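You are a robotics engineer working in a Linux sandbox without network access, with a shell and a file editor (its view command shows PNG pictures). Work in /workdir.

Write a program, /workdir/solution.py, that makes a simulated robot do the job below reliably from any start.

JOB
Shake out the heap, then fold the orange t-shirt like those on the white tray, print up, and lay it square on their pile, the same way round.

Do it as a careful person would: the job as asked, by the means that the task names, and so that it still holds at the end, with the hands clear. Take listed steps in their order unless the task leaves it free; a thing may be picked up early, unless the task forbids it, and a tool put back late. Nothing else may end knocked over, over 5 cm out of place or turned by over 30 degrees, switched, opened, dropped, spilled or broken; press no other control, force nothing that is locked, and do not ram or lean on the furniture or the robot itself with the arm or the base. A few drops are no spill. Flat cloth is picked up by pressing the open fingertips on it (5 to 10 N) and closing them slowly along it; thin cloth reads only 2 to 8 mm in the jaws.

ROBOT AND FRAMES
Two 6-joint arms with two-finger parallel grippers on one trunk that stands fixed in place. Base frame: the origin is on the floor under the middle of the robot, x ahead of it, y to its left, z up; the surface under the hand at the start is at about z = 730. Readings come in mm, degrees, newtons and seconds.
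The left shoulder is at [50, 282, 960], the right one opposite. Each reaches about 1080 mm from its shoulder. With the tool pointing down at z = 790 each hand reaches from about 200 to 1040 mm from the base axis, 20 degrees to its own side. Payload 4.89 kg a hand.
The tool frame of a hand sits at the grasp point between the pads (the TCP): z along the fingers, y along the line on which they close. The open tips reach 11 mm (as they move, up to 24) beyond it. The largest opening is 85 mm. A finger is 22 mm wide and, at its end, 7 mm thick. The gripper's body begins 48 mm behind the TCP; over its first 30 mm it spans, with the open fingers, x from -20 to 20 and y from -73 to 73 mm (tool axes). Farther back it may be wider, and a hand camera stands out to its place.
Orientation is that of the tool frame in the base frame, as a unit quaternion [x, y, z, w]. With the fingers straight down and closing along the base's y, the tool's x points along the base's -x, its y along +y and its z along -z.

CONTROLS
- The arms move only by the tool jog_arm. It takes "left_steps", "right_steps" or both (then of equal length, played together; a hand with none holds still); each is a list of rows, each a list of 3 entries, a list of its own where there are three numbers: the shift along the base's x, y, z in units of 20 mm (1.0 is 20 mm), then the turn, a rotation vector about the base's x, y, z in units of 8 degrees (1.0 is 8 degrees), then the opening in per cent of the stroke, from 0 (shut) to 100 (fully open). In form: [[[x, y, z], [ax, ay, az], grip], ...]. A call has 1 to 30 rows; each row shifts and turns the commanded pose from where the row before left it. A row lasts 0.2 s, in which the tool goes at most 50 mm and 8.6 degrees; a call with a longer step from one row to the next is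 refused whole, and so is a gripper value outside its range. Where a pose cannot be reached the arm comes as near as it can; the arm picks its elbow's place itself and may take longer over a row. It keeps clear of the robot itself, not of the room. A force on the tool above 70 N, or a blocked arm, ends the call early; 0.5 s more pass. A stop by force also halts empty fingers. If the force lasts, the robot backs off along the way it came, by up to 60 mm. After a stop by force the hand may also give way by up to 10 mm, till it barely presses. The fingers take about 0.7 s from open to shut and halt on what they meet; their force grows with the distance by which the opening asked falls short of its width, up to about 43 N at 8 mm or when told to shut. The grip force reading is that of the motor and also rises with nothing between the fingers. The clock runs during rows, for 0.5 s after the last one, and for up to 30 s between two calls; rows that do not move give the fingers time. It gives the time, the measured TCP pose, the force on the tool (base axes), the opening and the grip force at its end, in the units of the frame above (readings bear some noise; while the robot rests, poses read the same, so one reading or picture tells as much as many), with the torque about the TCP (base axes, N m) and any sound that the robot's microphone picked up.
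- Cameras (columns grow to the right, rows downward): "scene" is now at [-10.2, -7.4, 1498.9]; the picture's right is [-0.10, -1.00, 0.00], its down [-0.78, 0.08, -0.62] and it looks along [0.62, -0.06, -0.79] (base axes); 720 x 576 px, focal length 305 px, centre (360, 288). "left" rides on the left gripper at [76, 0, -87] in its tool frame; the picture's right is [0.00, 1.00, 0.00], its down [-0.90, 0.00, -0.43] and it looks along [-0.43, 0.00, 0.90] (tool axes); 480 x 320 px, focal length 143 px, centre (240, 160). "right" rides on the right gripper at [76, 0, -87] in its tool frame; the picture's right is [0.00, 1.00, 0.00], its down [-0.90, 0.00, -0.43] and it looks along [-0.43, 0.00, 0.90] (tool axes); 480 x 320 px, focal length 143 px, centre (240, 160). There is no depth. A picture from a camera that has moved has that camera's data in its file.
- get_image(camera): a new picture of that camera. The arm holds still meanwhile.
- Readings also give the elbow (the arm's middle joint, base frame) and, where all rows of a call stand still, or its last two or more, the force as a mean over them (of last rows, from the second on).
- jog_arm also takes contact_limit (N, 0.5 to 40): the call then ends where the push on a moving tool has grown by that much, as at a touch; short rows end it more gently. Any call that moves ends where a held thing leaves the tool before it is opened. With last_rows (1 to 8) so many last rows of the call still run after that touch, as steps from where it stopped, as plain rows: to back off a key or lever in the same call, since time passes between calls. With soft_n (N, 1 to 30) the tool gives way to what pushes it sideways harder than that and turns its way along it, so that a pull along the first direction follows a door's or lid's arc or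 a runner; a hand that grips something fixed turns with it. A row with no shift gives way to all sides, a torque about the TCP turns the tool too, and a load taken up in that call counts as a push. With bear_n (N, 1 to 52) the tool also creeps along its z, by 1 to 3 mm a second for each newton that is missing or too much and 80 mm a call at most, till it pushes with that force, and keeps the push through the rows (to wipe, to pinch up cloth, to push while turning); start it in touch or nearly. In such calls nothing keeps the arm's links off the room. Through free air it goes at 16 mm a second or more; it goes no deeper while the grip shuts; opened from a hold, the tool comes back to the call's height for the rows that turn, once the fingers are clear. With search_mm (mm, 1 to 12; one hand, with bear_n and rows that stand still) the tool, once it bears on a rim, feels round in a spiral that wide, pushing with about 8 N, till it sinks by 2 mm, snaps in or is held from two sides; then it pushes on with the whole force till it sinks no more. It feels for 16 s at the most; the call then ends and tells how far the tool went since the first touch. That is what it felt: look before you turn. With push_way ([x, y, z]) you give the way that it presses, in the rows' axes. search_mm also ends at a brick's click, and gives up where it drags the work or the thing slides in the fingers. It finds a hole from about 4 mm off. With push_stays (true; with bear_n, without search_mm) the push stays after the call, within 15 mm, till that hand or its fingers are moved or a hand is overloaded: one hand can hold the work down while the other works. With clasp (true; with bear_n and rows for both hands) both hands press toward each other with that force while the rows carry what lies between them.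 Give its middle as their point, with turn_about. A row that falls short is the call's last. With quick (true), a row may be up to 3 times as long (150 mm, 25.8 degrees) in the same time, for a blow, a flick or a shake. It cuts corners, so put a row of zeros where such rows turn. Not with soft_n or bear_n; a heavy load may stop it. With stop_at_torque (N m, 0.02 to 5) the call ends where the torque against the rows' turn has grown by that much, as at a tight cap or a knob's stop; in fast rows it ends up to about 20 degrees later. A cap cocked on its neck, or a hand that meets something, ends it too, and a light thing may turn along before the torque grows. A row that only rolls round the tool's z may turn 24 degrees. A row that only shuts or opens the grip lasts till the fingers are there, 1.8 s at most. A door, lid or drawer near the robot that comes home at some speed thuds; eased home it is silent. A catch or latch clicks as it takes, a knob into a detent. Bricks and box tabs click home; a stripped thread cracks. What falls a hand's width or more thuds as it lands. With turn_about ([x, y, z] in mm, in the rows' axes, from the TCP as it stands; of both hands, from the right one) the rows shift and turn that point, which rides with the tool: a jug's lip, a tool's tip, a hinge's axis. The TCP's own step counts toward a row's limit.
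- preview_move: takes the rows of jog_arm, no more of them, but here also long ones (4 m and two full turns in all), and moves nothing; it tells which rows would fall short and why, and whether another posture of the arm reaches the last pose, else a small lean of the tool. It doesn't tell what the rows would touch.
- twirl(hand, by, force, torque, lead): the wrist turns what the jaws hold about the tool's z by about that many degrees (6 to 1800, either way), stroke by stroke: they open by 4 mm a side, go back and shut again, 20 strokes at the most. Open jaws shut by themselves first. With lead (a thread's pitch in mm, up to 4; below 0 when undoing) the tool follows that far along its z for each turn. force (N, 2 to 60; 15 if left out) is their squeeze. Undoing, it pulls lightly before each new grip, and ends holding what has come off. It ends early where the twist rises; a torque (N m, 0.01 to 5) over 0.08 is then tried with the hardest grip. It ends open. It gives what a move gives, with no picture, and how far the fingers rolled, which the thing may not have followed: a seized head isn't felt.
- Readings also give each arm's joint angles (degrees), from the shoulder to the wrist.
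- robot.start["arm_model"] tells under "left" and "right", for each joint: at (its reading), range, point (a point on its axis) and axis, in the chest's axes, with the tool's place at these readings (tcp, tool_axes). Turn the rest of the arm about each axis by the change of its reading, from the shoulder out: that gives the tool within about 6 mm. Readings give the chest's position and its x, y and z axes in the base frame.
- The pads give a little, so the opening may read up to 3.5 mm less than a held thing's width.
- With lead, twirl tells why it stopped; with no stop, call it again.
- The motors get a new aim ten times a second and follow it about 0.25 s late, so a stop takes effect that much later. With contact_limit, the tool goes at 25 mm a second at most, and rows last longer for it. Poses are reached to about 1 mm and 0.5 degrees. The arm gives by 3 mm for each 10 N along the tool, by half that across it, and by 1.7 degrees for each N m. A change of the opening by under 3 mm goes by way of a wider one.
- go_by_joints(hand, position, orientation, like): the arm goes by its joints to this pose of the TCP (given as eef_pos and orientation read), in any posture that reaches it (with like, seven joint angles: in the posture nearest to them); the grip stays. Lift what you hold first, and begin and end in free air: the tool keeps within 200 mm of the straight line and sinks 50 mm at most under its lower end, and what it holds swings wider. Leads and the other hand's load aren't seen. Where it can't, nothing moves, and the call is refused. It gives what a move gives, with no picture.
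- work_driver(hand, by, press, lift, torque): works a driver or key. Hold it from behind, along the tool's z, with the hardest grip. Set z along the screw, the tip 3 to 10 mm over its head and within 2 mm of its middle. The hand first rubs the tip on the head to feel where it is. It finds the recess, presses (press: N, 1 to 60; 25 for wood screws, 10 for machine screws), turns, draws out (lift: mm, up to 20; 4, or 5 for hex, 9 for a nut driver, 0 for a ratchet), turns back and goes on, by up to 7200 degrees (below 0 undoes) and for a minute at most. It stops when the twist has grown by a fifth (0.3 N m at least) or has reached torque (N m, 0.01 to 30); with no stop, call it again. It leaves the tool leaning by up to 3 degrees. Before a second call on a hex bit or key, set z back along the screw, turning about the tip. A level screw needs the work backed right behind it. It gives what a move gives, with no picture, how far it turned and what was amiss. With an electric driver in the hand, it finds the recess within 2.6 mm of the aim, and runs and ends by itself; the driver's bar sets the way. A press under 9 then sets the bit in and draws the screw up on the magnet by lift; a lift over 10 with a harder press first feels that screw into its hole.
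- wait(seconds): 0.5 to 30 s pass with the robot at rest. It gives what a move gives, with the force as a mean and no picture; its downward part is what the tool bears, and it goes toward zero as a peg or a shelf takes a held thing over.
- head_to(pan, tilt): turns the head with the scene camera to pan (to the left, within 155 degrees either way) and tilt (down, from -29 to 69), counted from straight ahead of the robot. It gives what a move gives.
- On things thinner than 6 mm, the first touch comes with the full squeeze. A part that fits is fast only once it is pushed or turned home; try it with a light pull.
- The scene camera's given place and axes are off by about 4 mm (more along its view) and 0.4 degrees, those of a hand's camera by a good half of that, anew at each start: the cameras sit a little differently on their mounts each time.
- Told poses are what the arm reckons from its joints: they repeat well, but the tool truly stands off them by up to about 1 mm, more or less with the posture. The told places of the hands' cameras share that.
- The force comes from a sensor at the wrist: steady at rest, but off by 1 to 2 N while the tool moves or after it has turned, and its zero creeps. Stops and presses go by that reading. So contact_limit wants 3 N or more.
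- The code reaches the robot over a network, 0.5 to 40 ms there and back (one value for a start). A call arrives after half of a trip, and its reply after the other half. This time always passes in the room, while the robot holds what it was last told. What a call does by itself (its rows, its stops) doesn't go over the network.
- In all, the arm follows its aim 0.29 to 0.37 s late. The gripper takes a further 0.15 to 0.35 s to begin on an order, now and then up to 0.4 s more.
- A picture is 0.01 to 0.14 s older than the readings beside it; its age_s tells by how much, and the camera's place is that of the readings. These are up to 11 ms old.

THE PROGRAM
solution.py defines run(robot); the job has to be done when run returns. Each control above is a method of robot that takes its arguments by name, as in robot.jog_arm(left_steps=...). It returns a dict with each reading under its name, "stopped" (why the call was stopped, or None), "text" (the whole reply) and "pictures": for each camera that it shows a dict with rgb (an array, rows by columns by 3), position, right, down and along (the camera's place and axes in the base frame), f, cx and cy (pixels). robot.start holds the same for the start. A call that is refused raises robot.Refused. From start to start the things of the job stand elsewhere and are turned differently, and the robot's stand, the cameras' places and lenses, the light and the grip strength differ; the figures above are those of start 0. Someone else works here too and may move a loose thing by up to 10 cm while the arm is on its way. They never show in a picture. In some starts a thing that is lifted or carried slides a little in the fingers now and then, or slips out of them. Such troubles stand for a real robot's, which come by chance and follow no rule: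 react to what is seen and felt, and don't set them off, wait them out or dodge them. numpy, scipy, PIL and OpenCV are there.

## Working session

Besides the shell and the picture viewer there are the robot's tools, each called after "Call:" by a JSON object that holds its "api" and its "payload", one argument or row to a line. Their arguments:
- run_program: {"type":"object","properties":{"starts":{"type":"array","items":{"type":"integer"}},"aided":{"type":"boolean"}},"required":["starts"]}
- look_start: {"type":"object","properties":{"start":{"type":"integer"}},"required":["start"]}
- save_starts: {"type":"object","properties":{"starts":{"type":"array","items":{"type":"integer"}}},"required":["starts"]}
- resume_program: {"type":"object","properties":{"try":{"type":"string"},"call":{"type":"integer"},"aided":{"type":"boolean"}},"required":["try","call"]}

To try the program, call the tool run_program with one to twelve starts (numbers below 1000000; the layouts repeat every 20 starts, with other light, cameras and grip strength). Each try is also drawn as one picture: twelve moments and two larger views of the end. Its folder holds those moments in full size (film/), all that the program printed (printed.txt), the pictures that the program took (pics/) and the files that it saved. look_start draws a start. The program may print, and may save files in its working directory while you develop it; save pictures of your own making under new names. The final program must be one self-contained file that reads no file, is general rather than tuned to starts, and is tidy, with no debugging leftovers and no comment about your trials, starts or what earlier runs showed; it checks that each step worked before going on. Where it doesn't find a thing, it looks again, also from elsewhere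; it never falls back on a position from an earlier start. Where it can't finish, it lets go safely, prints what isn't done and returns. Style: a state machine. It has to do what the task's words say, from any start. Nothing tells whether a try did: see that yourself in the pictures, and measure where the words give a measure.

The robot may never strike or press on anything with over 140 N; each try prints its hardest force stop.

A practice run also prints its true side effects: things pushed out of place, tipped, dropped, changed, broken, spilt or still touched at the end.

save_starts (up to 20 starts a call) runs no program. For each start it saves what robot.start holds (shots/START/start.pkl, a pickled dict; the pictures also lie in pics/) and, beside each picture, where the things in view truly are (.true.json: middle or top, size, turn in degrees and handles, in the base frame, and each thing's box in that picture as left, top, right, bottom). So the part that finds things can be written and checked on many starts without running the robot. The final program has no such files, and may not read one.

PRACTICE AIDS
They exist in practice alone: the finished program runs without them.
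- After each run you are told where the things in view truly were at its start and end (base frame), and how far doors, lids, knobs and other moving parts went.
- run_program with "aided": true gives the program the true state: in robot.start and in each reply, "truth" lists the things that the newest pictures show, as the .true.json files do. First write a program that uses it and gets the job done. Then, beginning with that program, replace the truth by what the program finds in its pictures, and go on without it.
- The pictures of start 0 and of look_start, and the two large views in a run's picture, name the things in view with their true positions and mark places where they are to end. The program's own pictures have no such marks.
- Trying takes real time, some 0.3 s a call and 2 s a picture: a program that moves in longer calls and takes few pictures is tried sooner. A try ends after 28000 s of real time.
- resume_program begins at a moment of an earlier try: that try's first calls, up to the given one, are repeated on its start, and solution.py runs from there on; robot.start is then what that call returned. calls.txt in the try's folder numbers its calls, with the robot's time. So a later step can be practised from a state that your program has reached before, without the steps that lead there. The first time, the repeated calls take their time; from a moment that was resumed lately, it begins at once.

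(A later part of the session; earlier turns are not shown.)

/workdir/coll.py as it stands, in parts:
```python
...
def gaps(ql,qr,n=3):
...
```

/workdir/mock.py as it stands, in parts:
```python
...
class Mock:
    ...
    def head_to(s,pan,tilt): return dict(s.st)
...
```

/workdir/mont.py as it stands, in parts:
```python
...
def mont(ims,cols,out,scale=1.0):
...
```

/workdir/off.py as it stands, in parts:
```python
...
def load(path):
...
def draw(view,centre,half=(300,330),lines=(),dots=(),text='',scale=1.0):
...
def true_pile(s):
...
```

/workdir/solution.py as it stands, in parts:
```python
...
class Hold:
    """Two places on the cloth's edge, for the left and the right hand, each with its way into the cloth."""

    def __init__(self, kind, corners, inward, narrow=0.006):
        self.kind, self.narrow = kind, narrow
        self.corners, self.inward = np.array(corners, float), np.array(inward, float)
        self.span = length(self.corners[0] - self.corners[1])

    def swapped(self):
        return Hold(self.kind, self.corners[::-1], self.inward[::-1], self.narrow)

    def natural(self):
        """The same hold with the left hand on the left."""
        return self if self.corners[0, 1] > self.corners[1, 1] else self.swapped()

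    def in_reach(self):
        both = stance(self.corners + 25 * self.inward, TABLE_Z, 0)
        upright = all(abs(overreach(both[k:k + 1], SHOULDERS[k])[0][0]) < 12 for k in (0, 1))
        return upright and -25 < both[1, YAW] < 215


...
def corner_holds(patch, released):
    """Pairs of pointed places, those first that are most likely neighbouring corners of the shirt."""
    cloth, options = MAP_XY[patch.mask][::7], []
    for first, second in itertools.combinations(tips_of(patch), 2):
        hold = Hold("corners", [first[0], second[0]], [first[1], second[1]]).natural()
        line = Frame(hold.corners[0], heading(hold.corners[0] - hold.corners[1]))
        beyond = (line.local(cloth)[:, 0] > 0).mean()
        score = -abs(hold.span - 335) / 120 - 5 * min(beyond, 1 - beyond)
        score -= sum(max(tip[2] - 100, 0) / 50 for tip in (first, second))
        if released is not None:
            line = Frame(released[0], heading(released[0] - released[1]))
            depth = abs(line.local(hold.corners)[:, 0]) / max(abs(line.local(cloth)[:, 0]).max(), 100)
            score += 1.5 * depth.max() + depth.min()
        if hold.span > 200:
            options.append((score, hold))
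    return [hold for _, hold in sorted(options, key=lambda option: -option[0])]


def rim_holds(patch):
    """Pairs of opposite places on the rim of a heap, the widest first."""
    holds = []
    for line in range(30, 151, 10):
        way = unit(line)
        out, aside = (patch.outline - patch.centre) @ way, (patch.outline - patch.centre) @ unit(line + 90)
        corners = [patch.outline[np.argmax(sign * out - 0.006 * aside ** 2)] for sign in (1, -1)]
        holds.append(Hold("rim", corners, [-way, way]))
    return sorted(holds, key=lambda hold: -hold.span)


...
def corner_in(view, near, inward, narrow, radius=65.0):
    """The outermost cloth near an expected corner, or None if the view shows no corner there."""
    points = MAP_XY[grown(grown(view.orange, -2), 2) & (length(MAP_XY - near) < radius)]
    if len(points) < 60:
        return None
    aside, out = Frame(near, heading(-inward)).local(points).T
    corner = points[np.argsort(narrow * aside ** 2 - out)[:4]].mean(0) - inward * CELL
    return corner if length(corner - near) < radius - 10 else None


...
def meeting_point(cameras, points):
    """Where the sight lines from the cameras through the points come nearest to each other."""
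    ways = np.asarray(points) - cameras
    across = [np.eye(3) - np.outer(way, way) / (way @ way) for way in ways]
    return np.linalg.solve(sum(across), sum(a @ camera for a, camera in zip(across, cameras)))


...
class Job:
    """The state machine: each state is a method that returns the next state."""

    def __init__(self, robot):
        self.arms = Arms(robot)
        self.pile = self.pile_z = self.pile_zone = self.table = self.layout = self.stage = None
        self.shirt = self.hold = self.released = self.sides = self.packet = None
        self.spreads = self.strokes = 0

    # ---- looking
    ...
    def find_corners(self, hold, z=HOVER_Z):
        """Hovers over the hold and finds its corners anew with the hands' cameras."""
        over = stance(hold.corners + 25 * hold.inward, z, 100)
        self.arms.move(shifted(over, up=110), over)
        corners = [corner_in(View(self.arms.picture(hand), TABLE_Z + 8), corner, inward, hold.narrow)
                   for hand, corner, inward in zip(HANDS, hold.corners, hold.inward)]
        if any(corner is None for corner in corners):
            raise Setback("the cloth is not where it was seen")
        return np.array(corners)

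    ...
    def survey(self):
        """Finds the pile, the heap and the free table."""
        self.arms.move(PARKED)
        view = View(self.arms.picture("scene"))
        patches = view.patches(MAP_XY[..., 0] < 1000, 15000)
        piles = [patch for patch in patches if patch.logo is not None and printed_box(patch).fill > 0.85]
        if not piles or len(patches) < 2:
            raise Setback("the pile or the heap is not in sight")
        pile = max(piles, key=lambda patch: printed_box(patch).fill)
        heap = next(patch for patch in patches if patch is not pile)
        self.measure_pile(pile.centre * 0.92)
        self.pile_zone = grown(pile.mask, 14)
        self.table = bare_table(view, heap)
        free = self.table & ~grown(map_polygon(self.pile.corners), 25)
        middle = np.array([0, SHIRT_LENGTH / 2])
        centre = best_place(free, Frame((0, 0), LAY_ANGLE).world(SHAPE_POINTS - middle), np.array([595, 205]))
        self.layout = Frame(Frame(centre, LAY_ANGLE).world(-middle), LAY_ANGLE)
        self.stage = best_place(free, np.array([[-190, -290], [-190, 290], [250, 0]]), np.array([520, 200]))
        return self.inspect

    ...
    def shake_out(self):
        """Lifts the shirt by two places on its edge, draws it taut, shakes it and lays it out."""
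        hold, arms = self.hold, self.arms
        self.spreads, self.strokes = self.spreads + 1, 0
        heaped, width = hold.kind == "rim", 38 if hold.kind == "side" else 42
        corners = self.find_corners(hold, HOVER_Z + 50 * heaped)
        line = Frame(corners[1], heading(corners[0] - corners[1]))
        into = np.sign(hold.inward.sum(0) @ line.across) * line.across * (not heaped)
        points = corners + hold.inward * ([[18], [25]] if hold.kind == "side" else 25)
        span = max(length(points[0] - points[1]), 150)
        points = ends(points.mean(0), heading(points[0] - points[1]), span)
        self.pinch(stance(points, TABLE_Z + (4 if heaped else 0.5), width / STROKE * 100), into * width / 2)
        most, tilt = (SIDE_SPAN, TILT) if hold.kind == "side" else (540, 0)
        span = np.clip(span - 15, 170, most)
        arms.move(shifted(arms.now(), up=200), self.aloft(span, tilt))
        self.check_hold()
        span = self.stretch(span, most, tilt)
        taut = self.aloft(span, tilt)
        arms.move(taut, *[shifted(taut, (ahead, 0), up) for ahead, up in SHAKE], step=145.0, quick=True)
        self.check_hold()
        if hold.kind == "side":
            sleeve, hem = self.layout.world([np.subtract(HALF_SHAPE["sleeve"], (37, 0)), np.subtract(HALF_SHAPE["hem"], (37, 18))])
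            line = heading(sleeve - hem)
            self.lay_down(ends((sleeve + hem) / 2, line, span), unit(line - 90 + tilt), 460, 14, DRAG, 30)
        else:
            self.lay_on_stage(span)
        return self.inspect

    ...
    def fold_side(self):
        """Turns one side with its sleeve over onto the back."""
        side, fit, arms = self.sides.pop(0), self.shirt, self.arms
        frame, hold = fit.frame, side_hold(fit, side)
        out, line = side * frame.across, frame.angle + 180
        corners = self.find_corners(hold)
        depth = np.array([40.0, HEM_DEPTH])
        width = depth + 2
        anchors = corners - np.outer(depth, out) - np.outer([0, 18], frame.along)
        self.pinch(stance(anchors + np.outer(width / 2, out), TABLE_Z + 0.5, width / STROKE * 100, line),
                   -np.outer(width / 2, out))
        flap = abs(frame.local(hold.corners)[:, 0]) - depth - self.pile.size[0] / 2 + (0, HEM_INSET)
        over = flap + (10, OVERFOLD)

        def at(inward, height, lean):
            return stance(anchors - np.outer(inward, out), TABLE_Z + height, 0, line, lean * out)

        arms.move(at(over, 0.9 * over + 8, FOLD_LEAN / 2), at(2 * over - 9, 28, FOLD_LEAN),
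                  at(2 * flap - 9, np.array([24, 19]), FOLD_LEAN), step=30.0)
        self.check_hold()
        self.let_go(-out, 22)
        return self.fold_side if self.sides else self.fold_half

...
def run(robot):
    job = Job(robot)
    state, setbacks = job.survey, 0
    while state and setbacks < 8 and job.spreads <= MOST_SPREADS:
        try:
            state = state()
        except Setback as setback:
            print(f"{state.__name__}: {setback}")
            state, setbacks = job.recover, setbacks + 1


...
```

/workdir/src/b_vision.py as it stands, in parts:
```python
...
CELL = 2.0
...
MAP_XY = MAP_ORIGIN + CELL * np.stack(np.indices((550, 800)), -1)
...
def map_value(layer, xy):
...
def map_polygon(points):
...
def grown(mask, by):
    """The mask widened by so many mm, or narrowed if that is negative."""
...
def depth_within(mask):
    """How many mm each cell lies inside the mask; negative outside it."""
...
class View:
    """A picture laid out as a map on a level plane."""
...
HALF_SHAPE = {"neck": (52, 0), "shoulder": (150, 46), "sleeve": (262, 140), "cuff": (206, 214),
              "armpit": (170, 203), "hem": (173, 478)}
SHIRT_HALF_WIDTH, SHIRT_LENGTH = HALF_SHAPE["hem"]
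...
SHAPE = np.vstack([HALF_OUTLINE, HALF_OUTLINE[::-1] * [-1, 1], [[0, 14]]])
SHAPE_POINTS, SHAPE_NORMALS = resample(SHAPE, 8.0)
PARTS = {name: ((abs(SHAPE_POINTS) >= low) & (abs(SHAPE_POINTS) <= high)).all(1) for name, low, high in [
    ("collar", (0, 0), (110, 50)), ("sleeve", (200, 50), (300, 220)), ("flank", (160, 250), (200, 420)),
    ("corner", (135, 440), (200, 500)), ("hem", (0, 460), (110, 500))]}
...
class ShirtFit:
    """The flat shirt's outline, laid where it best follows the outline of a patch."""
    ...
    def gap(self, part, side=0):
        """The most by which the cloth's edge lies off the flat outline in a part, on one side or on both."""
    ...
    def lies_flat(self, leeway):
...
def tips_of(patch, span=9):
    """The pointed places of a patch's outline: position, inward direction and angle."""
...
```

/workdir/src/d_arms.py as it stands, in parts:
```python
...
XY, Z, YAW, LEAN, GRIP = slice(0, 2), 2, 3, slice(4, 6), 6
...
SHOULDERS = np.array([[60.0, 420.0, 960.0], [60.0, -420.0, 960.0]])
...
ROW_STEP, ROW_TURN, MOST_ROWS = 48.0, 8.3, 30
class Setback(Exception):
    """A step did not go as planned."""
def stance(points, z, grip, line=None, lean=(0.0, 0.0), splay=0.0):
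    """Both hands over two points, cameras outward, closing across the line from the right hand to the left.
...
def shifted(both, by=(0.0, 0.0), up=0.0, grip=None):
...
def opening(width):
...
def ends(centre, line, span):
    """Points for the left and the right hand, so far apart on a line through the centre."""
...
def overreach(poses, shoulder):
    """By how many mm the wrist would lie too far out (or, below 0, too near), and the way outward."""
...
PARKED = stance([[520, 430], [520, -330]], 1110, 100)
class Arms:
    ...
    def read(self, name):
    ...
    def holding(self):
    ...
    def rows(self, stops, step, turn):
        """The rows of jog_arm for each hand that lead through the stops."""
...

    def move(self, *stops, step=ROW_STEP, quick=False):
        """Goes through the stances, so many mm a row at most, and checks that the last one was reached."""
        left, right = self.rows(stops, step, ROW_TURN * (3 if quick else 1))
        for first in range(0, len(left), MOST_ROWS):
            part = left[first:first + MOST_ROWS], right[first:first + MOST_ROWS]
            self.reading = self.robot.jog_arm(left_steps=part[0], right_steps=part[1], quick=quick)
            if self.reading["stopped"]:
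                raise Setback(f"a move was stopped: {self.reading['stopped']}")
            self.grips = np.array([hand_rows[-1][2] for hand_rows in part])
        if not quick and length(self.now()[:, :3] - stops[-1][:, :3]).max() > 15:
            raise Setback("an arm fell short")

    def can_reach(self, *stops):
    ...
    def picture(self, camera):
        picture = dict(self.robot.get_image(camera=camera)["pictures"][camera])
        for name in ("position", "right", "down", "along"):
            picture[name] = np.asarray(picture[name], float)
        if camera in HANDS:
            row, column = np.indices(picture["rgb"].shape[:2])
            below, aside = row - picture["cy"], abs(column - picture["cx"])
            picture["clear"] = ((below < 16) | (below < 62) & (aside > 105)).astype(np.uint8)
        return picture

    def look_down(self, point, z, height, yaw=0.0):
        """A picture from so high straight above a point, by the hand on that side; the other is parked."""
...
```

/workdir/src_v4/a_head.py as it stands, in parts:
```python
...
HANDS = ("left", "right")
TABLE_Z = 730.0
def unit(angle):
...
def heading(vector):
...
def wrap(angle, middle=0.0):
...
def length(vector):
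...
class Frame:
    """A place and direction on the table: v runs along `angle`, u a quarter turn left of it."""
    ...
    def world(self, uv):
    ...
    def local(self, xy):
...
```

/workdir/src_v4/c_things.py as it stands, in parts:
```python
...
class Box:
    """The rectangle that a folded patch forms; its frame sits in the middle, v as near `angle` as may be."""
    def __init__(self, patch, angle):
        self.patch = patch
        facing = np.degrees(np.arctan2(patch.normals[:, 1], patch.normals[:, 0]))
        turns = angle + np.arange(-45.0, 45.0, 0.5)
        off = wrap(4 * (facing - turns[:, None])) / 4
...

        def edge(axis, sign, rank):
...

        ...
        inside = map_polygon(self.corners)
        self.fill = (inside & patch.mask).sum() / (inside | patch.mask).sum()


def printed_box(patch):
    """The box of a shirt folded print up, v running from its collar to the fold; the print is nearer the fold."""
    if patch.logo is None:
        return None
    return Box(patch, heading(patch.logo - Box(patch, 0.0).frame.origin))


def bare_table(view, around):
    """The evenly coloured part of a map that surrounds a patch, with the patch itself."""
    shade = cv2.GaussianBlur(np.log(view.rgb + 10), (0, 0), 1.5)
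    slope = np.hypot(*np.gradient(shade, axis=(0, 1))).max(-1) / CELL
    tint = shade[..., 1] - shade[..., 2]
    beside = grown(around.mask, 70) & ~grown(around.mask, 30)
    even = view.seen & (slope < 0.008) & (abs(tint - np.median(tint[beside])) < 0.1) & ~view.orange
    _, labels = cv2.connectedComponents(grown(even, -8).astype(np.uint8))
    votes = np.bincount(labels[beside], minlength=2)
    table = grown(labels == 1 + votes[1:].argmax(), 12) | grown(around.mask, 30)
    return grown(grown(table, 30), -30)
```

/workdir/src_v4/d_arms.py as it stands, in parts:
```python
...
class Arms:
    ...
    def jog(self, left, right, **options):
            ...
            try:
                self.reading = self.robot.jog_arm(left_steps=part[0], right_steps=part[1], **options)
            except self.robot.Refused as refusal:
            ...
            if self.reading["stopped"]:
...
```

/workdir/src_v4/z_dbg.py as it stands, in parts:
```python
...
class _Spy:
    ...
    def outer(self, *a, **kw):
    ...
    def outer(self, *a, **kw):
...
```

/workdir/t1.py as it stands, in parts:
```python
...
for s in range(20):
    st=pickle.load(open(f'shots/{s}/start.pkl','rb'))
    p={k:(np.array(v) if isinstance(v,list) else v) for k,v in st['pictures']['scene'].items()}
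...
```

```bash
cd /workdir; python3 - <<'EOF'
s=open('src/d_arms.py').read()
s=s.replace("def move(self, *stops, step=ROW_STEP, quick=False):","def move(self, *stops, step=ROW_STEP, **options):")
s=s.replace("        left, right = self.rows(stops, step, ROW_TURN * (3 if quick else 1))\n","        quick = options.get(\"quick\")\n        left, right = self.rows(stops, step, ROW_TURN * (3 if quick else 1))\n")
s=s.replace("right_steps=part[1], quick=quick)","right_steps=part[1], **options)")
s+='''

# ------------------------------------------------------------------------------ handling cloth

PRESS = 7.0
SPLAY = 12.0
HIGH_Z = 1275.0
SHAKE = [(40, -85), (0, 0), (40, -85), (0, 0), (0, 0)]


class Hands(Arms):
    """What the two hands do to cloth together."""

    def press(self, down):
        """Sets the fingertips on the cloth with a light force."""
        self.move(shifted(down, up=90), shifted(down, up=24))
        zero, sink = self.read("wrist_force")[:, 2], 24.0
        for _ in range(8):
            self.move(shifted(self.now(), up=-sink), step=13.0)
            missing = PRESS - (self.read("wrist_force")[:, 2] - zero)
            if (abs(missing) < 2.5).all():
                return self.now()
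            sink = np.clip(missing / 1.8, -4, 4)
        raise Setback("the fingertips do not bear on the cloth")

    def stroke(self, points, goals, line):
        """Draws the cloth along the table under the fingertips."""
        end = shifted(self.press(stance(points, TABLE_Z + 2, 15, line)), goals - points)
        self.move(end, end, shifted(end, up=130), step=22.0)

    def pinch(self, down, slide=(0.0, 0.0)):
        """Presses the open fingertips on the cloth and closes them; sliding keeps one finger in place."""
        down = self.press(down)
        closing = [shifted(down, np.multiply(slide, share), share, down[:, GRIP] * (1 - share))
                   for share in (0.2, 0.4, 0.6, 0.8, 1, 1)]
        self.move(*closing, shifted(closing[-1], up=10))
        self.check_hold()

    def check_hold(self):
        if not self.holding().all():
            raise Setback("the cloth is not in both hands")

    def shake(self, centre, span, most, tilt):
        """Lifts the cloth high, parts the hands till it is taut and shakes it; gives their distance.

        The left hand is higher than the right by the tilt of the line between them.
        """
        def aloft(distance):
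            level, rise = distance * unit(tilt)
            return stance(ends(centre, 90, level), HIGH_Z + np.array([rise, -rise]) / 2, 0)

        span, pull = np.clip(span - 15, 170, most), 0.0
        self.move(shifted(self.now(), up=200), aloft(span))
        self.check_hold()
        zero = self.read("wrist_force")[:, 1]
        while span < most and pull < 1.3:
            span = min(span + (22 if pull < 0.6 else 12), most)
            self.move(aloft(span))
            self.check_hold()
            pull = np.mean((zero - self.read("wrist_force")[:, 1]) * [1, -1])
        span -= 6 * max(pull - 1.2, 0)
        self.move(aloft(span), *[shifted(aloft(span), (ahead, 0), up) for ahead, up in SHAKE], step=145.0, quick=True)
        self.check_hold()
        return span

    def lay_down(self, points, way, hang, drag=0.0, lean=0.0):
        """Lowers the hanging cloth while drawing it along the table, so that it lies out behind the hands."""
        lead = (points - points.mean(0)) @ way

        def at(back, up, slant):
            return stance(points - np.outer(back + lead, way), TABLE_Z + up + lead, 0, lean=-slant * way)

        over = at(hang + drag + 25, HIGH_Z - TABLE_Z, lean)
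        self.move(over, over, over, at(hang + drag + 25, hang + 25, lean))
        self.move(at(hang + drag - 140, hang - 110, lean), at(lead.max(), 14 + lead.max(), 0),
                  stance(points, TABLE_Z + 14, 0))
        self.let_go(way, 40)

    def let_go(self, way, width):
        """Opens the fingers so wide and draws them off the cloth's edge."""
        opened = shifted(self.now(), grip=opening(width))
        clear = shifted(opened, 25 * way, 4)
        self.move(opened, clear, shifted(clear, 10 * way, 50), shifted(clear, 10 * way, 130))
'''
open('src/d_arms.py','w').write(s)
EOF
cat > src/e_plan.py <<'EOF'


# ------------------------------------------------------------------------- where to take hold

HEAP_AREA = 45000
HOVER_Z = 850.0


class Hold:
    """Two places on the cloth's edge, for the left and the right hand, each with its way into the cloth."""

    def __init__(self, kind, left, right):
        self.kind = kind
        self.corners, self.inward = np.array([left[0], right[0]]), np.array([left[1], right[1]])
        self.points = self.corners + 25 * self.inward
        self.span = length(self.corners[0] - self.corners[1])

    def approach(self):
        """The stances that lead to where the hands' cameras look at the two places."""
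        over = stance(self.points, HOVER_Z + 50 * (self.kind == "rim"), 100)
        return shifted(over, up=110), over

    def suits_arms(self):
        down = stance(self.points, TABLE_Z, 0)
        upright = all(abs(overreach(down[k:k + 1], SHOULDERS[k])[0][0]) < 12 for k in (0, 1))
        return upright and -25 < down[1, YAW] < 215

    def is_like(self, other):
        return length(self.corners - other.corners).max() < 30


def side_hold(fit, side, kind="side"):
    return Hold(kind, fit.corner("sleeve", side), fit.corner("hem", side))


def hem_hold(fit, side=1):
    return Hold("hem", fit.corner("hem", side), fit.corner("hem", -side))


def shirt_holds(fit):
    """The holds on a shirt whose shape can be made out, the most useful first.

    Laid down from its wearer's right side it lies print down; a hold by the left frees the right side.
    """
    right = 1 if fit.patch.logo is None else -1
    holds = [side_hold(fit, right, "right side"), side_hold(fit, -right, "left side")]
    if fit.gap("sleeve", right) > 32 or fit.gap("flank", right) > 25 or fit.gap("corner", right) > 45:
        holds.reverse()
    holds = [hold for hold in holds if abs(fit.frame.local(hold.corners[0])[0]) > SHIRT_HALF_WIDTH]
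    hems = [hold for hold in (hem_hold(fit, 1), hem_hold(fit, -1)) if hold.span > 2 * SHIRT_HALF_WIDTH - 60]
    return holds + sorted(hems, key=lambda hold: -hold.corners[0, 1])


def corner_holds(patch, just_lifted):
    """Pairs of pointed places, those first that are most likely neighbouring corners of the shirt.

    When a heap was just lifted and laid out, what hung lowest lies farthest off, and that is a corner.
    """
    cloth, options = MAP_XY[patch.mask][::7], []
    for tips in itertools.combinations(sorted(tips_of(patch), key=lambda tip: -tip[0][1]), 2):
        hold = Hold("corners", *tips)
        beyond = (Frame(hold.corners[0], heading(np.subtract(*hold.corners))).local(cloth)[:, 0] > 0).mean()
        score = -abs(hold.span - 335) / 120 - 5 * min(beyond, 1 - beyond)
        score -= sum(max(tip[2] - 100, 0) / 40 for tip in tips)
        if just_lifted:
            far = (hold.corners[:, 0] - cloth[:, 0].min()) / np.ptp(cloth[:, 0])
            score += 1.5 * far.max() + far.min()
        if hold.span > 200:
            options.append((score, hold))
    return [hold for _, hold in sorted(options, key=lambda option: -option[0])]


def rim_holds(patch):
    """Pairs of opposite places on the rim of a heap, the widest first."""
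    holds = []
    for line in range(30, 151, 10):
        aside, out = Frame(patch.centre, line).local(patch.outline).T
        holds.append(Hold("rim", *[(patch.outline[np.argmax(sign * out - 0.006 * aside ** 2)], -sign * unit(line))
                                   for sign in (1, -1)]))
    return sorted(holds, key=lambda hold: -hold.span)


def holds_for(fit, earlier):
    """The holds that would help to spread the shirt, the most useful first, given the kinds taken earlier."""
    holds = shirt_holds(fit) if fit.overlap > 0.68 else []
    holds.sort(key=lambda hold: earlier[-2:] == [hold.kind] * 2)
    if fit.patch.area > HEAP_AREA:
        holds += corner_holds(fit.patch, earlier[-1:] == ["rim"])
    return holds + rim_holds(fit.patch)


def corner_in(view, near, inward, radius=65.0):
    """The outermost cloth near an expected corner, or None if the view shows no corner there."""
    points = MAP_XY[grown(grown(view.orange, -2), 2) & (length(MAP_XY - near) < radius)]
    if len(points) < 60:
        return None
    aside, out = Frame(near, heading(-inward)).local(points).T
    corner = points[np.argsort(0.005 * aside ** 2 - out)[:4]].mean(0) - inward * CELL
    return corner if length(corner - near) < radius - 10 else None


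# ------------------------------------------------------------------------------- the workplace

LAY_ANGLE = -70.0
BEYOND_HEM = np.array([[u, SHIRT_LENGTH + 90.0] for u in (-100, 0, 100)])


def best_place(room, shape, wanted):
    """The point near the wanted one about which a shape has the most room."""
    places = np.add(wanted, np.mgrid[-160:161:10, -160:161:10].reshape(2, -1).T)
    margin = np.minimum(map_value(room, places[:, None] + shape).min(1), 40)
    return places[np.argmax(margin - 0.15 * length(places - wanted))]


def meeting_point(cameras, points):
    """Where the sight lines from the cameras through the points come nearest to each other."""
    ways = np.subtract(points, cameras)
    across = [np.eye(3) - np.outer(way, way) / (way @ way) for way in ways]
    return np.linalg.solve(sum(across), sum(a @ camera for a, camera in zip(across, cameras)))


def printed_patch(picture, z, near):
    """The patch with a print on it that lies nearest to a place, or None."""
    patches = [patch for patch in View(picture, z).patches(length(MAP_XY - near) < 300) if patch.logo is not None]
    return min(patches, key=lambda patch: length(patch.centre - near), default=None)


class Workplace:
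    """What the cameras tell about the pile, the shirt and the free table."""

    def __init__(self, arms):
        self.arms = arms
        self.pile = self.pile_z = self.pile_seen = None
        self.room = self.layout = self.stage = None

    def measure_pile(self, near):
        """The box and the height of the pile's top, from its print seen from two places; None without a print."""
        z, cameras, logos = self.pile_z or TABLE_Z + 60, [], []
        for aside, height in ((-170, 450), (0, 330)):
            picture = self.arms.look_down(near + (0, aside), z, height)
            patch = printed_patch(picture, z, near)
            if patch is None:
                return None
            near = patch.middle
            cameras.append(picture["position"])
            logos.append([*patch.logo, z])
        z = meeting_point(cameras, logos)[2]
        patch = printed_patch(picture, z - 8, near)
        return patch and (printed_box(patch), z)

    def follow_pile(self, picture):
        """Measures the pile and shares out the free table, at first and whenever the pile has been moved."""
        view = View(picture)
        patches = view.patches(MAP_XY[..., 0] < 1000, 15000)
        piles = [patch for patch in patches
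                 if patch.area > HEAP_AREA and patch.logo is not None and printed_box(patch).fill > 0.85]
        if self.pile:
            piles = [patch for patch in piles if 15 < length(patch.centre - self.pile_seen.centre) < 160
                     and abs(patch.area / self.pile_seen.area - 1) < 0.15]
        if not piles or len(patches) < 2:
            return
        seen = max(piles, key=lambda patch: printed_box(patch).fill)
        measured = self.measure_pile(0.92 * seen.centre)
        if measured is None:
            return
        (self.pile, self.pile_z), self.pile_seen = measured, seen
        table = bare_table(view, next(patch for patch in patches if patch is not seen))
        self.room = depth_within(table & ~grown(map_polygon(self.pile.corners), 25))
        shape = Frame((0, 0), LAY_ANGLE).world(np.vstack([SHAPE_POINTS, BEYOND_HEM]))
        self.layout = Frame(best_place(self.room, shape, (513, 440)), LAY_ANGLE)
        self.stage = best_place(self.room, [[-190, -290], [-190, 290], [250, 0]], (520, 150))

    def has_room(self, points, margin=0.0):
        return (map_value(self.room, points) > margin).all()

    def shirt_in(self, picture, z=TABLE_Z + 4):
        """The largest patch on the table apart from the pile, or None."""
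        camera, corners = picture["position"], self.pile.corners
        top = camera[:2] + (corners - camera[:2]) * (camera[2] - z) / (camera[2] - self.pile_z)
        pile = map_polygon(cv2.convexHull(np.vstack([corners, top]).astype(np.float32))[:, 0])
        return next(iter(View(picture, z).patches((self.room > -40) & ~grown(pile, 24), 9000)), None)

    def shirt_from_above(self, point, z, height, yaw=0.0):
        patch = self.shirt_in(self.arms.look_down(point, z, height, yaw), z)
        if patch is None:
            raise Setback("the shirt is not where it was seen")
        return patch

    def find_corners(self, hold):
        """Hovers over the hold and finds its corners anew with the hands' cameras."""
        self.arms.move(*hold.approach())
        corners = [corner_in(View(self.arms.picture(hand), TABLE_Z + 8), corner, inward)
                   for hand, corner, inward in zip(HANDS, hold.corners, hold.inward)]
        if any(corner is None for corner in corners):
            raise Setback("the cloth is not where it was seen")
        return np.array(corners)

    def pile_shift(self):
        """How far both hands' cameras see the pile's print moved since it was measured."""
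        logo = self.pile.patch.logo
        patches = [printed_patch(self.arms.picture(hand), self.pile_z, logo) for hand in HANDS]
        shifts = [patch.logo - logo for patch in patches if patch]
        agreed = len(shifts) == 2 and length(shifts[0] - shifts[1]) < 20 < length(sum(shifts))
        return sum(shifts) / 2 if agreed else np.zeros(2)
EOF
cat > src/f_job.py <<'EOF'


# ------------------------------------------------------------------------------------- the job

GLANCES = [(25, 50), (-25, 50), (0, 38), (0, 52)]
SOFT_EDGE = np.array([5.0, 11.0])
FOLD_LEAN = 40.0
TILT = 12.0
MOST_SPREADS, MOST_SETBACKS = 24, 20


class Job:
    """The state machine: each state is a method that returns the next state."""

    def __init__(self, robot):
        self.robot, self.hands = robot, Hands(robot)
        self.place = Workplace(self.hands)
        self.step = self.inspect
        self.seen = self.shirt = self.hold = None
        self.spreads, self.failed_holds, self.sides = [], [], []
        self.strokes = self.rejections = 0
        self.tilt = TILT
        self.done = False

    @property
    def size(self):
        """The width and length to fold to."""
        return self.place.pile.size + SOFT_EDGE

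    @property
    def leeway(self):
        """The checks grow milder each time they have turned the work down."""
        return min(1 + 0.1 * self.rejections, 1.6)

    def start_over(self):
        self.rejections += 1
        self.step, self.strokes = self.inspect, 0
        return self.survey

    def lay_on_stage(self, span):
        ahead, aside = self.place.stage
        self.hands.lay_down(ends((max(ahead - 150, 375), aside), 90, span), unit(180), 440)

    def folded_box(self, angle, z):
        return Box(self.place.shirt_from_above(self.seen.middle, z, 370, wrap(angle + 90, 0)), angle)

    def survey(self):
        """Finds the pile and the shirt from the head, looking round if need be."""
        place = self.place
        self.hands.move(PARKED)
        for pan, tilt in GLANCES:
            picture = self.hands.picture("scene")
            place.follow_pile(picture)
            self.seen = place.pile and place.shirt_in(picture)
            if self.seen:
                return self.step
            self.robot.head_to(pan=pan, tilt=tilt)
        if place.pile is None:
            raise Setback("the pile or the heap is not in sight")
        return self.check

    def inspect(self):
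        """Decides by the shirt's outline whether it can be folded, or must be smoothed or spread again."""
        place, heaped = self.place, self.seen.area < HEAP_AREA
        z, height = (TABLE_Z + 15, 420) if heaped else (TABLE_Z + 4, 620)
        fit = self.shirt = ShirtFit(place.shirt_from_above(self.seen.middle, z, height))
        aside, along = place.layout.local(fit.frame.origin)
        if (fit.patch.logo is None and fit.overlap > 0.78 and abs(wrap(fit.frame.angle - LAY_ANGLE)) < 15
                and abs(aside) < 70 and -50 < along < 150 and place.has_room(fit.frame.world(BEYOND_HEM), -15)):
            if self.strokes and fit.lies_flat(self.leeway):
                self.sides = [1, -1]
                return self.fold_side
            worst = max(fit.gap("sleeve") / 40, fit.gap("corner") / (32 if self.strokes else 60))
            if self.strokes < 2 and worst < self.leeway:
                return self.smooth_hem
            self.rejections += 1
            self.tilt = np.clip(self.tilt + (2 if fit.gap("corner", -1) > fit.gap("collar") else -2), 8, 18)
        for self.hold in holds_for(fit, self.spreads):
            if (self.hold.suits_arms() and place.has_room(self.hold.points, 15)
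                    and not any(map(self.hold.is_like, self.failed_holds))
                    and self.hands.can_reach(*self.hold.approach(), stance(self.hold.points, TABLE_Z + 10, 50))):
                return self.shake_out
        self.failed_holds = []
        return self.check

    def shake_out(self):
        """Lifts the shirt by two places on its edge, draws it taut, shakes it and lays it out."""
        hold, hands, place = self.hold, self.hands, self.place
        heaped, by_side = hold.kind == "rim", hold.kind.endswith("side")
        self.failed_holds.append(hold)
        self.strokes = 0
        points = place.find_corners(hold) + hold.inward * [[18 if by_side else 25], [25]]
        line = Frame(points.mean(0), heading(points[0] - points[1]))
        span, width = max(length(points[0] - points[1]), 150), 38 if by_side else 42
        into = np.sign(hold.inward.sum(0) @ line.across) * line.across * (not heaped)
        hands.pinch(stance(ends(line.origin, line.angle, span), TABLE_Z + (4 if heaped else 0.5), opening(width)),
                    into * width / 2)
        span = hands.shake(place.stage - (20, 0), span, *((342, self.tilt) if by_side else (540, 0)))
        if by_side:
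            sleeve, hem = place.layout.world(np.subtract([HALF_SHAPE["sleeve"], HALF_SHAPE["hem"]], [(37, 0), (37, 18)]))
            edge = heading(sleeve - hem)
            hands.lay_down(ends((sleeve + hem) / 2, edge, span), unit(edge - 90 + self.tilt), 460, drag=20, lean=30)
        else:
            self.lay_on_stage(span)
        self.spreads.append(hold.kind)
        self.failed_holds = []
        return self.survey

    def smooth_hem(self):
        """Draws the hem along the table, which pulls pleats out of the body and a tuck out of the collar."""
        fit, place = self.shirt, self.place
        frame, sides = fit.frame, np.array([[1, 1], [-1, 1]])
        self.strokes += 1
        points = place.find_corners(hem_hold(fit)) - (sides * (22, 20)) @ frame.axes
        missing = max(fit.gaps[PARTS["collar"]].max() - 8, 0)
        for beyond in np.arange(min(12 + 1.5 * missing, 75), -20, -5):
            goals = frame.world(sides * (SHIRT_HALF_WIDTH - 20, SHIRT_LENGTH - 20 + beyond))
            if place.has_room(goals, 20) and place.has_room(frame.world(BEYOND_HEM + (0, beyond / 2))):
                break
        self.hands.stroke(points, goals, frame.angle + 90)
        return self.survey

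    def fold_side(self):
        """Turns one side with its sleeve over onto the back."""
        side, frame, hands = self.sides.pop(0), self.shirt.frame, self.hands
        hold, out, line = side_hold(self.shirt, side), side * frame.across, frame.angle + 180
        corners = self.place.find_corners(hold)
        if length(corners - hold.corners).min() > 18:
            raise Setback("the shirt has moved")
        u, v = frame.local(corners).T
        depth = np.array([40.0, 32.0])
        u = np.maximum(side * u, SHIRT_HALF_WIDTH - 8) - depth
        anchors, half_open = frame.world(np.c_[side * u, v - (0, 18)]), np.outer(depth / 2 + 1, out)
        hands.pinch(stance(anchors + half_open, TABLE_Z + 0.5, opening(depth + 2), line), -half_open)
        flap = u - self.size[0] / 2 + (0, 4)
        over = flap + (10, 12)

        def at(inward, height, lean):
            return stance(anchors - np.outer(inward, out), TABLE_Z + height, 0, line, lean * out)

        hands.move(at(over, 0.9 * over + 8, FOLD_LEAN / 2), at(2 * over - 9, 28, FOLD_LEAN),
                   at(2 * flap - 9, np.array([24, 19]), FOLD_LEAN), step=30.0)
        hands.check_hold()
        hands.let_go(-out, 22)
        if self.sides:
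            return self.fold_side
        self.step = self.fold_half
        return self.survey

    def fold_half(self):
        """Carries the shoulders of the strip over to its hem, so that the print comes up."""
        hands, strip = self.hands, self.folded_box(self.shirt.frame.angle, TABLE_Z + 10)
        (wide, long), way = strip.size, strip.frame.along
        if abs(wide - self.size[0]) > 17 * self.leeway or long < SHIRT_LENGTH - 35 * self.leeway or strip.fill < 0.88:
            return self.start_over()
        depth, width = 50.0, 44.0
        anchors = strip.frame.world([[side * (wide / 2 - 26), depth - long / 2] for side in (1, -1)])
        hands.pinch(stance(anchors - width / 2 * way, TABLE_Z + 3, opening(width), splay=SPLAY), width / 2 * way)
        flap = max(self.size[1] + 17, long / 2 + 12) - depth

        def at(onward, height, lean):
            return stance(anchors + onward * way, TABLE_Z + height, 0, lean=-lean * way, splay=SPLAY)

        hands.move(at(flap, 0.95 * flap + 8, FOLD_LEAN / 2), at(2 * flap - 5, 55, FOLD_LEAN),
                   at(2 * flap + 8, 28, FOLD_LEAN), step=30.0)
        hands.check_hold()
        hands.let_go(way, 30)
        self.step = self.stack
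        return self.survey

    def stack(self):
        """Lifts the folded shirt by its fold and lays it on the pile, collar first."""
        hands, place = self.hands, self.place
        packet = self.folded_box(self.shirt.frame.angle + 180, TABLE_Z + 18)
        if not packet.is_like(place.pile, self.size, self.leeway):
            return self.start_over()
        (wide, long), way = packet.size, -packet.frame.along
        depth, width = 36.0, 44.0
        grips = np.array([[side * (wide / 2 - 28), long / 2 - depth] for side in (-1, 1)])
        anchors, hang = packet.frame.world(grips), long - depth + 15
        hands.pinch(stance(anchors - width / 2 * way, TABLE_Z + 4, opening(width), splay=SPLAY), width / 2 * way)
        onward = place.pile.frame.along
        end = stance(place.pile.frame.world(grips + (0, 18)), place.pile_z + 18, 0, lean=28 * onward, splay=SPLAY)
        start = stance(end[:, XY] - (hang + 35) * onward, place.pile_z + hang + 20, 0, splay=SPLAY)
        raised, over = stance(anchors + 0.9 * hang * way, TABLE_Z + hang + 20, 0, splay=SPLAY), shifted(start, up=40)
        hands.move(raised, shifted(raised, up=over[0, Z] - raised[0, Z]), over, over, over, step=35.0)
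        hands.check_hold()
        shift = place.pile_shift()
        place.pile.move(shift)
        hands.move(shifted(over, shift), shifted(start, shift), shifted(end, shift), step=25.0)
        opened = shifted(hands.now(), grip=40)
        hands.move(opened, shifted(opened, -15 * onward, 45), shifted(opened, -70 * onward, 150))
        return self.check

    def check(self):
        """Looks at the pile: the shirt lies square on it, lies on it badly, or is not there."""
        place = self.place
        top, z = place.measure_pile(place.pile.frame.origin) or (None, None)
        if top and z < place.pile_z + 8 and abs(top.size - place.pile.size).max() < 10:
            raise Setback("the shirt is neither within reach nor on the pile")
        self.done = self.step == self.stack and bool(top) and z < place.pile_z + 45 and top.covers(place.pile)
        return self.finish if self.done or len(self.spreads) > MOST_SPREADS - 6 else self.take_back

    def take_back(self):
        """Takes the shirt off the pile, to be spread and folded again."""
        place = self.place
        self.start_over()
        points = place.pile.frame.world([[-72, -30], [72, -30]])
        self.hands.pinch(stance(points, place.pile_z + 14, opening(50), splay=SPLAY))
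        return self.recover

    def recover(self):
        """Lays down what the hands have lifted, or opens them where they are, and draws them clear."""
        hands, now = self.hands, self.hands.now()
        if hands.holding().any() and now[:, Z].max() > TABLE_Z + 55:
            self.step = self.inspect
            hands.move(shifted(now, up=max(HIGH_Z - 100 - now[:, Z].max(), 0)))
            self.lay_on_stage(max(length(np.subtract(*now[:, XY])), 200))
            return self.survey
        return self.release

    def release(self):
        now = self.hands.now()
        opened = shifted(now, up=5, grip=np.maximum(now[:, GRIP], 50))
        self.hands.move(opened, shifted(opened, up=max(HOVER_Z + 90 - now[:, Z].min(), 30)))
        return self.survey

    def finish(self):
        self.hands.move(PARKED)

    def report(self):
        if self.done:
            return "Done: the shirt is folded and lies square on the pile."
        if self.step == self.stack:
            return "Not done: the shirt is folded but does not lie square on the pile."
        return "Not done: the shirt is not folded and not laid on the pile."


def run(robot):
    job = Job(robot)
    state, setbacks = job.survey, 0
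    while state and setbacks < MOST_SETBACKS + 4:
        if state == job.survey and (setbacks >= MOST_SETBACKS or len(job.spreads) > MOST_SPREADS):
            state = job.finish
        try:
            state = state()
        except (Setback, robot.Refused) as setback:
            print(f"{state.__name__}: {setback}")
            state, setbacks = job.release if state == job.recover else job.recover, setbacks + 1
    print(job.report())
EOF
python3 - <<'EOF'
s=open('/workdir/src/c_things.py').read()
s=s.replace('''        self.fill = (inside & patch.mask).sum() / (inside | patch.mask).sum()
''','''        self.fill = (inside & patch.mask).sum() / (inside | patch.mask).sum()
        self.logo = None if patch.logo is None else self.frame.local(patch.logo)

    def move(self, shift):
        self.frame, self.corners = Frame(self.frame.origin + shift, self.frame.angle), self.corners + shift

    def is_like(self, pile, size, leeway):
        """Whether this is a square packet of that size, with its print in the middle and as far from the collar."""
        if self.logo is None:
            return False
        from_collar = self.logo[1] + self.size[1] / 2 - pile.logo[1] - pile.size[1] / 2
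        errors = [*(self.size - size) / 17, self.logo[0] / 14, from_collar / 20, self.stick_out / 14]
        return max(map(abs, errors)) < leeway and self.fill > 0.88

    def covers(self, pile):
        """Whether this, the top of the pile with one more shirt on it, keeps to the pile's edges."""
        overhang = (abs(pile.frame.local(self.patch.outline)) - pile.size / 2).max()
        aside, along = pile.frame.local(self.patch.logo) - (0, pile.logo[1])
        return overhang < 25 and abs(aside) < 20 and abs(along + 6) < 22
''')
open('/workdir/src/c_things.py','w').write(s)
EOF
sed -i 's/logo = self.pile.patch.logo/logo = self.pile.frame.world(self.pile.logo)/' src/e_plan.py; cat src/[a-f]_*.py | awk 'length>120' 
```

```text
            sleeve, hem = place.layout.world(np.subtract([HALF_SHAPE["sleeve"], HALF_SHAPE["hem"]], [(37, 0), (37, 18)]))
```

```bash
cd /workdir; python3 - <<'EOF'
s=open('src/f_job.py').read()
s=s.replace('''            sleeve, hem = place.layout.world(np.subtract([HALF_SHAPE["sleeve"], HALF_SHAPE["hem"]], [(37, 0), (37, 18)]))
''','''            sleeve, hem = place.layout.world(np.array([HALF_SHAPE["sleeve"], HALF_SHAPE["hem"]]) - [(37, 0), (37, 18)])
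''')
s=s.replace('''    def folded_box(self, angle, z):
        return Box(self.place.shirt_from_above(self.seen.middle, z, 370, wrap(angle + 90, 0)), angle)
''','''    def folded_box(self, z, turn):
        angle = self.shirt.frame.angle
        return Box(self.place.shirt_from_above(self.seen.middle, z, 370, wrap(angle + 90)), angle + turn)
''')
s=s.replace("self.folded_box(self.shirt.frame.angle, TABLE_Z + 10)","self.folded_box(TABLE_Z + 10, 0)").replace("self.folded_box(self.shirt.frame.angle + 180, TABLE_Z + 18)","self.folded_box(TABLE_Z + 18, 180)")
s=s.replace('''        self.strokes = self.rejections = 0
''','''        self.strokes = self.rejections = self.mishaps = 0
''')
s=s.replace('''                return self.step
''','''                return self.step if self.mishaps < 3 else self.inspect
''')
s=s.replace('''        aside, along = place.layout.local(fit.frame.origin)
        if (fit.patch.logo is None and fit.overlap > 0.78 and abs(wrap(fit.frame.angle - LAY_ANGLE)) < 15
                and abs(aside) < 70 and -50 < along < 150 and place.has_room(fit.frame.world(BEYOND_HEM), -15)):
''','''        if fit.patch.logo is None and fit.overlap > 0.78 and place.is_laid_out(fit.frame) and self.mishaps < 3:
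''')
s=s.replace('''        self.failed_holds.append(hold)
        self.strokes = 0
''','''        self.failed_holds.append(hold)
        self.step, self.strokes = self.inspect, 0
''')
s=s.replace('''        self.spreads.append(hold.kind)
        self.failed_holds = []
''','''        self.spreads.append(hold.kind)
        self.failed_holds, self.mishaps = [], 0
''')
s=s.replace('''        self.done = self.step == self.stack and bool(top) and z < place.pile_z + 45 and top.covers(place.pile)
''','''        self.done = self.step == self.stack and bool(top) and 8 < z - place.pile_z < 45 and top.covers(place.pile)
''')
s=s.replace('''        self.start_over()
        points = place''','''        self.step, self.rejections = self.inspect, self.rejections + 1
        points = place''')
s=s.replace('''        hands, now = self.hands, self.hands.now()
        if hands''','''        hands, now = self.hands, self.hands.now()
        self.mishaps += 1
        if hands''')
s=s.replace('''            self.step = self.inspect
            hands.move(shifted(now''','''            self.step, self.strokes = self.inspect, 0
            hands.move(shifted(now''')
open('src/f_job.py','w').write(s)
s=open('src/e_plan.py').read()
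s=s.replace('''    def shirt_in(self''','''    def is_laid_out(self, frame):
        """Whether a flat shirt lies where both arms can fold it."""
        aside, along = self.layout.local(frame.origin)
        return (abs(wrap(frame.angle - LAY_ANGLE)) < 15 and abs(aside) < 70 and -50 < along < 150
                and self.has_room(frame.world(BEYOND_HEM), -15))

    def shirt_in(self''')
open('src/e_plan.py','w').write(s)
EOF
cat > t7.py <<'EOF'
from off import *
import pickle
ims=[]
for s in range(20):
    st=pickle.load(open(f'shots/{s}/start.pkl','rb'))
    p=load(f'runs/010_start{s}/pics/002_scene.png') if s<12 else load(f'shots/{s}/pics/000_scene.png')
    t=true_pile(s); f=Frame(t['centre'][:2],t['yaw']-90)
    class B: pass
    b=B(); b.corners=f.world([[-102,-112],[102,-112],[102,112],[-102,112]]); b.frame=f
    w=Workplace(None); w.measure_pile=lambda near:(b,794.)
    w.follow_pile(p)
    if w.pile is None: print(s,'NO PILE'); continue
    sh=w.shirt_in(p); hs=rim_holds(sh); ok=[h for h in hs if h.suits_arms() and w.has_room(h.points,15)]
    print(s,t['centre'],t['yaw'],'layout',w.layout.origin,'stage',w.stage,'room',map_value(w.room,w.layout.world(SHAPE_POINTS)).min().round(),map_value(w.room,w.layout.world(BEYOND_HEM)).min().round(),'heap',sh.centre.round(),sh.area,len(ok),hs.index(ok[0]) if ok else None,'pilefill',round(printed_box(w.pile_seen).fill,2),w.pile_seen.area)
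    v=View(p); v.rgb[w.room<0]*=0.6
    ims.append(draw(v,(580,30),(480,640),[(w.layout.world(SHAPE),(255,255,0)),(b.corners,(255,0,255)),(w.layout.world(BEYOND_HEM),(0,0,255)),(ok[0].corners,(255,0,0))],[(w.stage,(0,255,0))],str(s),0.55))
mont(ims,5,'v/a.png',1)
EOF
python3 t7.py
```

```text
0 [419.0, -359.0, 786.0] -120.0 layout [513. 440.] stage [520 150] room 117.0 157.0 heap [576.   3.] 30392.0 13 0 pilefill 0.93 53328.0
1 [359.0, -380.0, 786.0] -89.0 layout [513. 440.] stage [520 150] room 119.0 176.0 heap [581.   2.] 32324.0 13 0 pilefill 0.92 58304.0
2 [517.0, -320.0, 786.0] -114.0 layout [523. 440.] stage [520 150] room 42.0 91.0 heap [674.   5.] 30764.0 13 0 pilefill 0.92 53268.0
3 [404.0, -320.0, 786.0] -75.0 layout [513. 440.] stage [520 150] room 68.0 111.0 heap [573. -52.] 29440.0 13 0 pilefill 0.92 53560.0
4 [421.0, -310.0, 786.0] -71.0 layout [513. 440.] stage [520 150] room 87.0 101.0 heap [592.  16.] 34424.0 13 0 pilefill 0.93 55800.0
5 [376.0, -357.0, 786.0] -100.0 layout [513. 440.] stage [520 150] room 110.0 160.0 heap [602.  18.] 34164.0 13 0 pilefill 0.92 53680.0
6 [378.0, -304.0, 786.0] -82.0 layout [513. 440.] stage [520 150] room 103.0 116.0 heap [594.  17.] 34920.0 13 0 pilefill 0.93 55896.0
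7 [490.0, -389.0, 786.0] -70.0 layout [533. 420.] stage [520 150] room 40.0 99.0 heap [699. -88.] 36048.0 13 0 pilefill 0.93 57624.0
8 [386.0, -367.0, 786.0] -73.0 layout [513. 440.] stage [520 150] room 119.0 146.0 heap [581.   2.] 30884.0 13 0 pilefill 0.93 55780.0
9 [372.0, -366.0, 786.0] -84.0 layout [513. 440.] stage [520 150] room 114.0 142.0 heap [598.  18.] 34144.0 13 0 pilefill 0.92 54684.0
10 [398.0, -358.0, 786.0] -107.0 layout [513. 440.] stage [520 150] room 119.0 155.0 heap [584.  23.] 34028.0 13 0 pilefill 0.93 53880.0
11 [416.0, -327.0, 786.0] -110.0 layout [513. 440.] stage [520 170] room 122.0 119.0 heap [574.   8.] 30700.0 13 0 pilefill 0.93 53952.0
12 [392.0, -327.0, 786.0] -108.0 layout [513. 440.] stage [520 160] room 114.0 130.0 heap [601.  23.] 34408.0 13 0 pilefill 0.93 53744.0
13 [417.0, -303.0, 786.0] -62.0 layout [513. 440.] stage [520 150] room 76.0 100.0 heap [594.  19.] 34924.0 13 0 pilefill 0.93 56344.0
14 [403.0, -377.0, 786.0] -83.0 layout [513. 440.] stage [520 150] room 86.0 150.0 heap [570.  -1.] 30508.0 13 0 pilefill 0.92 55028.0
15 [524.0, -366.0, 786.0] -83.0 layout [523. 440.] stage [520 150] room 40.0 98.0 heap [703.  17.] 36956.0 13 0 pilefill 0.92 57752.0
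16 [404.0, -380.0, 786.0] -111.0 layout [513. 440.] stage [520 150] room 122.0 157.0 heap [601.  15.] 35240.0 13 0 pilefill 0.93 55824.0
17 [416.0, -385.0, 786.0] -75.0 layout [513. 440.] stage [520 150] room 128.0 142.0 heap [574.   7.] 31932.0 13 0 pilefill 0.92 57208.0
18 [413.0, -262.0, 786.0] -107.0 layout [513. 440.] stage [510 220] room 88.0 70.0 heap [565.  -2.] 30676.0 13 0 pilefill 0.93 53920.0
19 [419.0, -250.0, 786.0] -75.0 layout [513. 450.] stage [520 190] room 42.0 66.0 heap [579.  -1.] 31360.0 13 0 pilefill 0.93 55956.0
```

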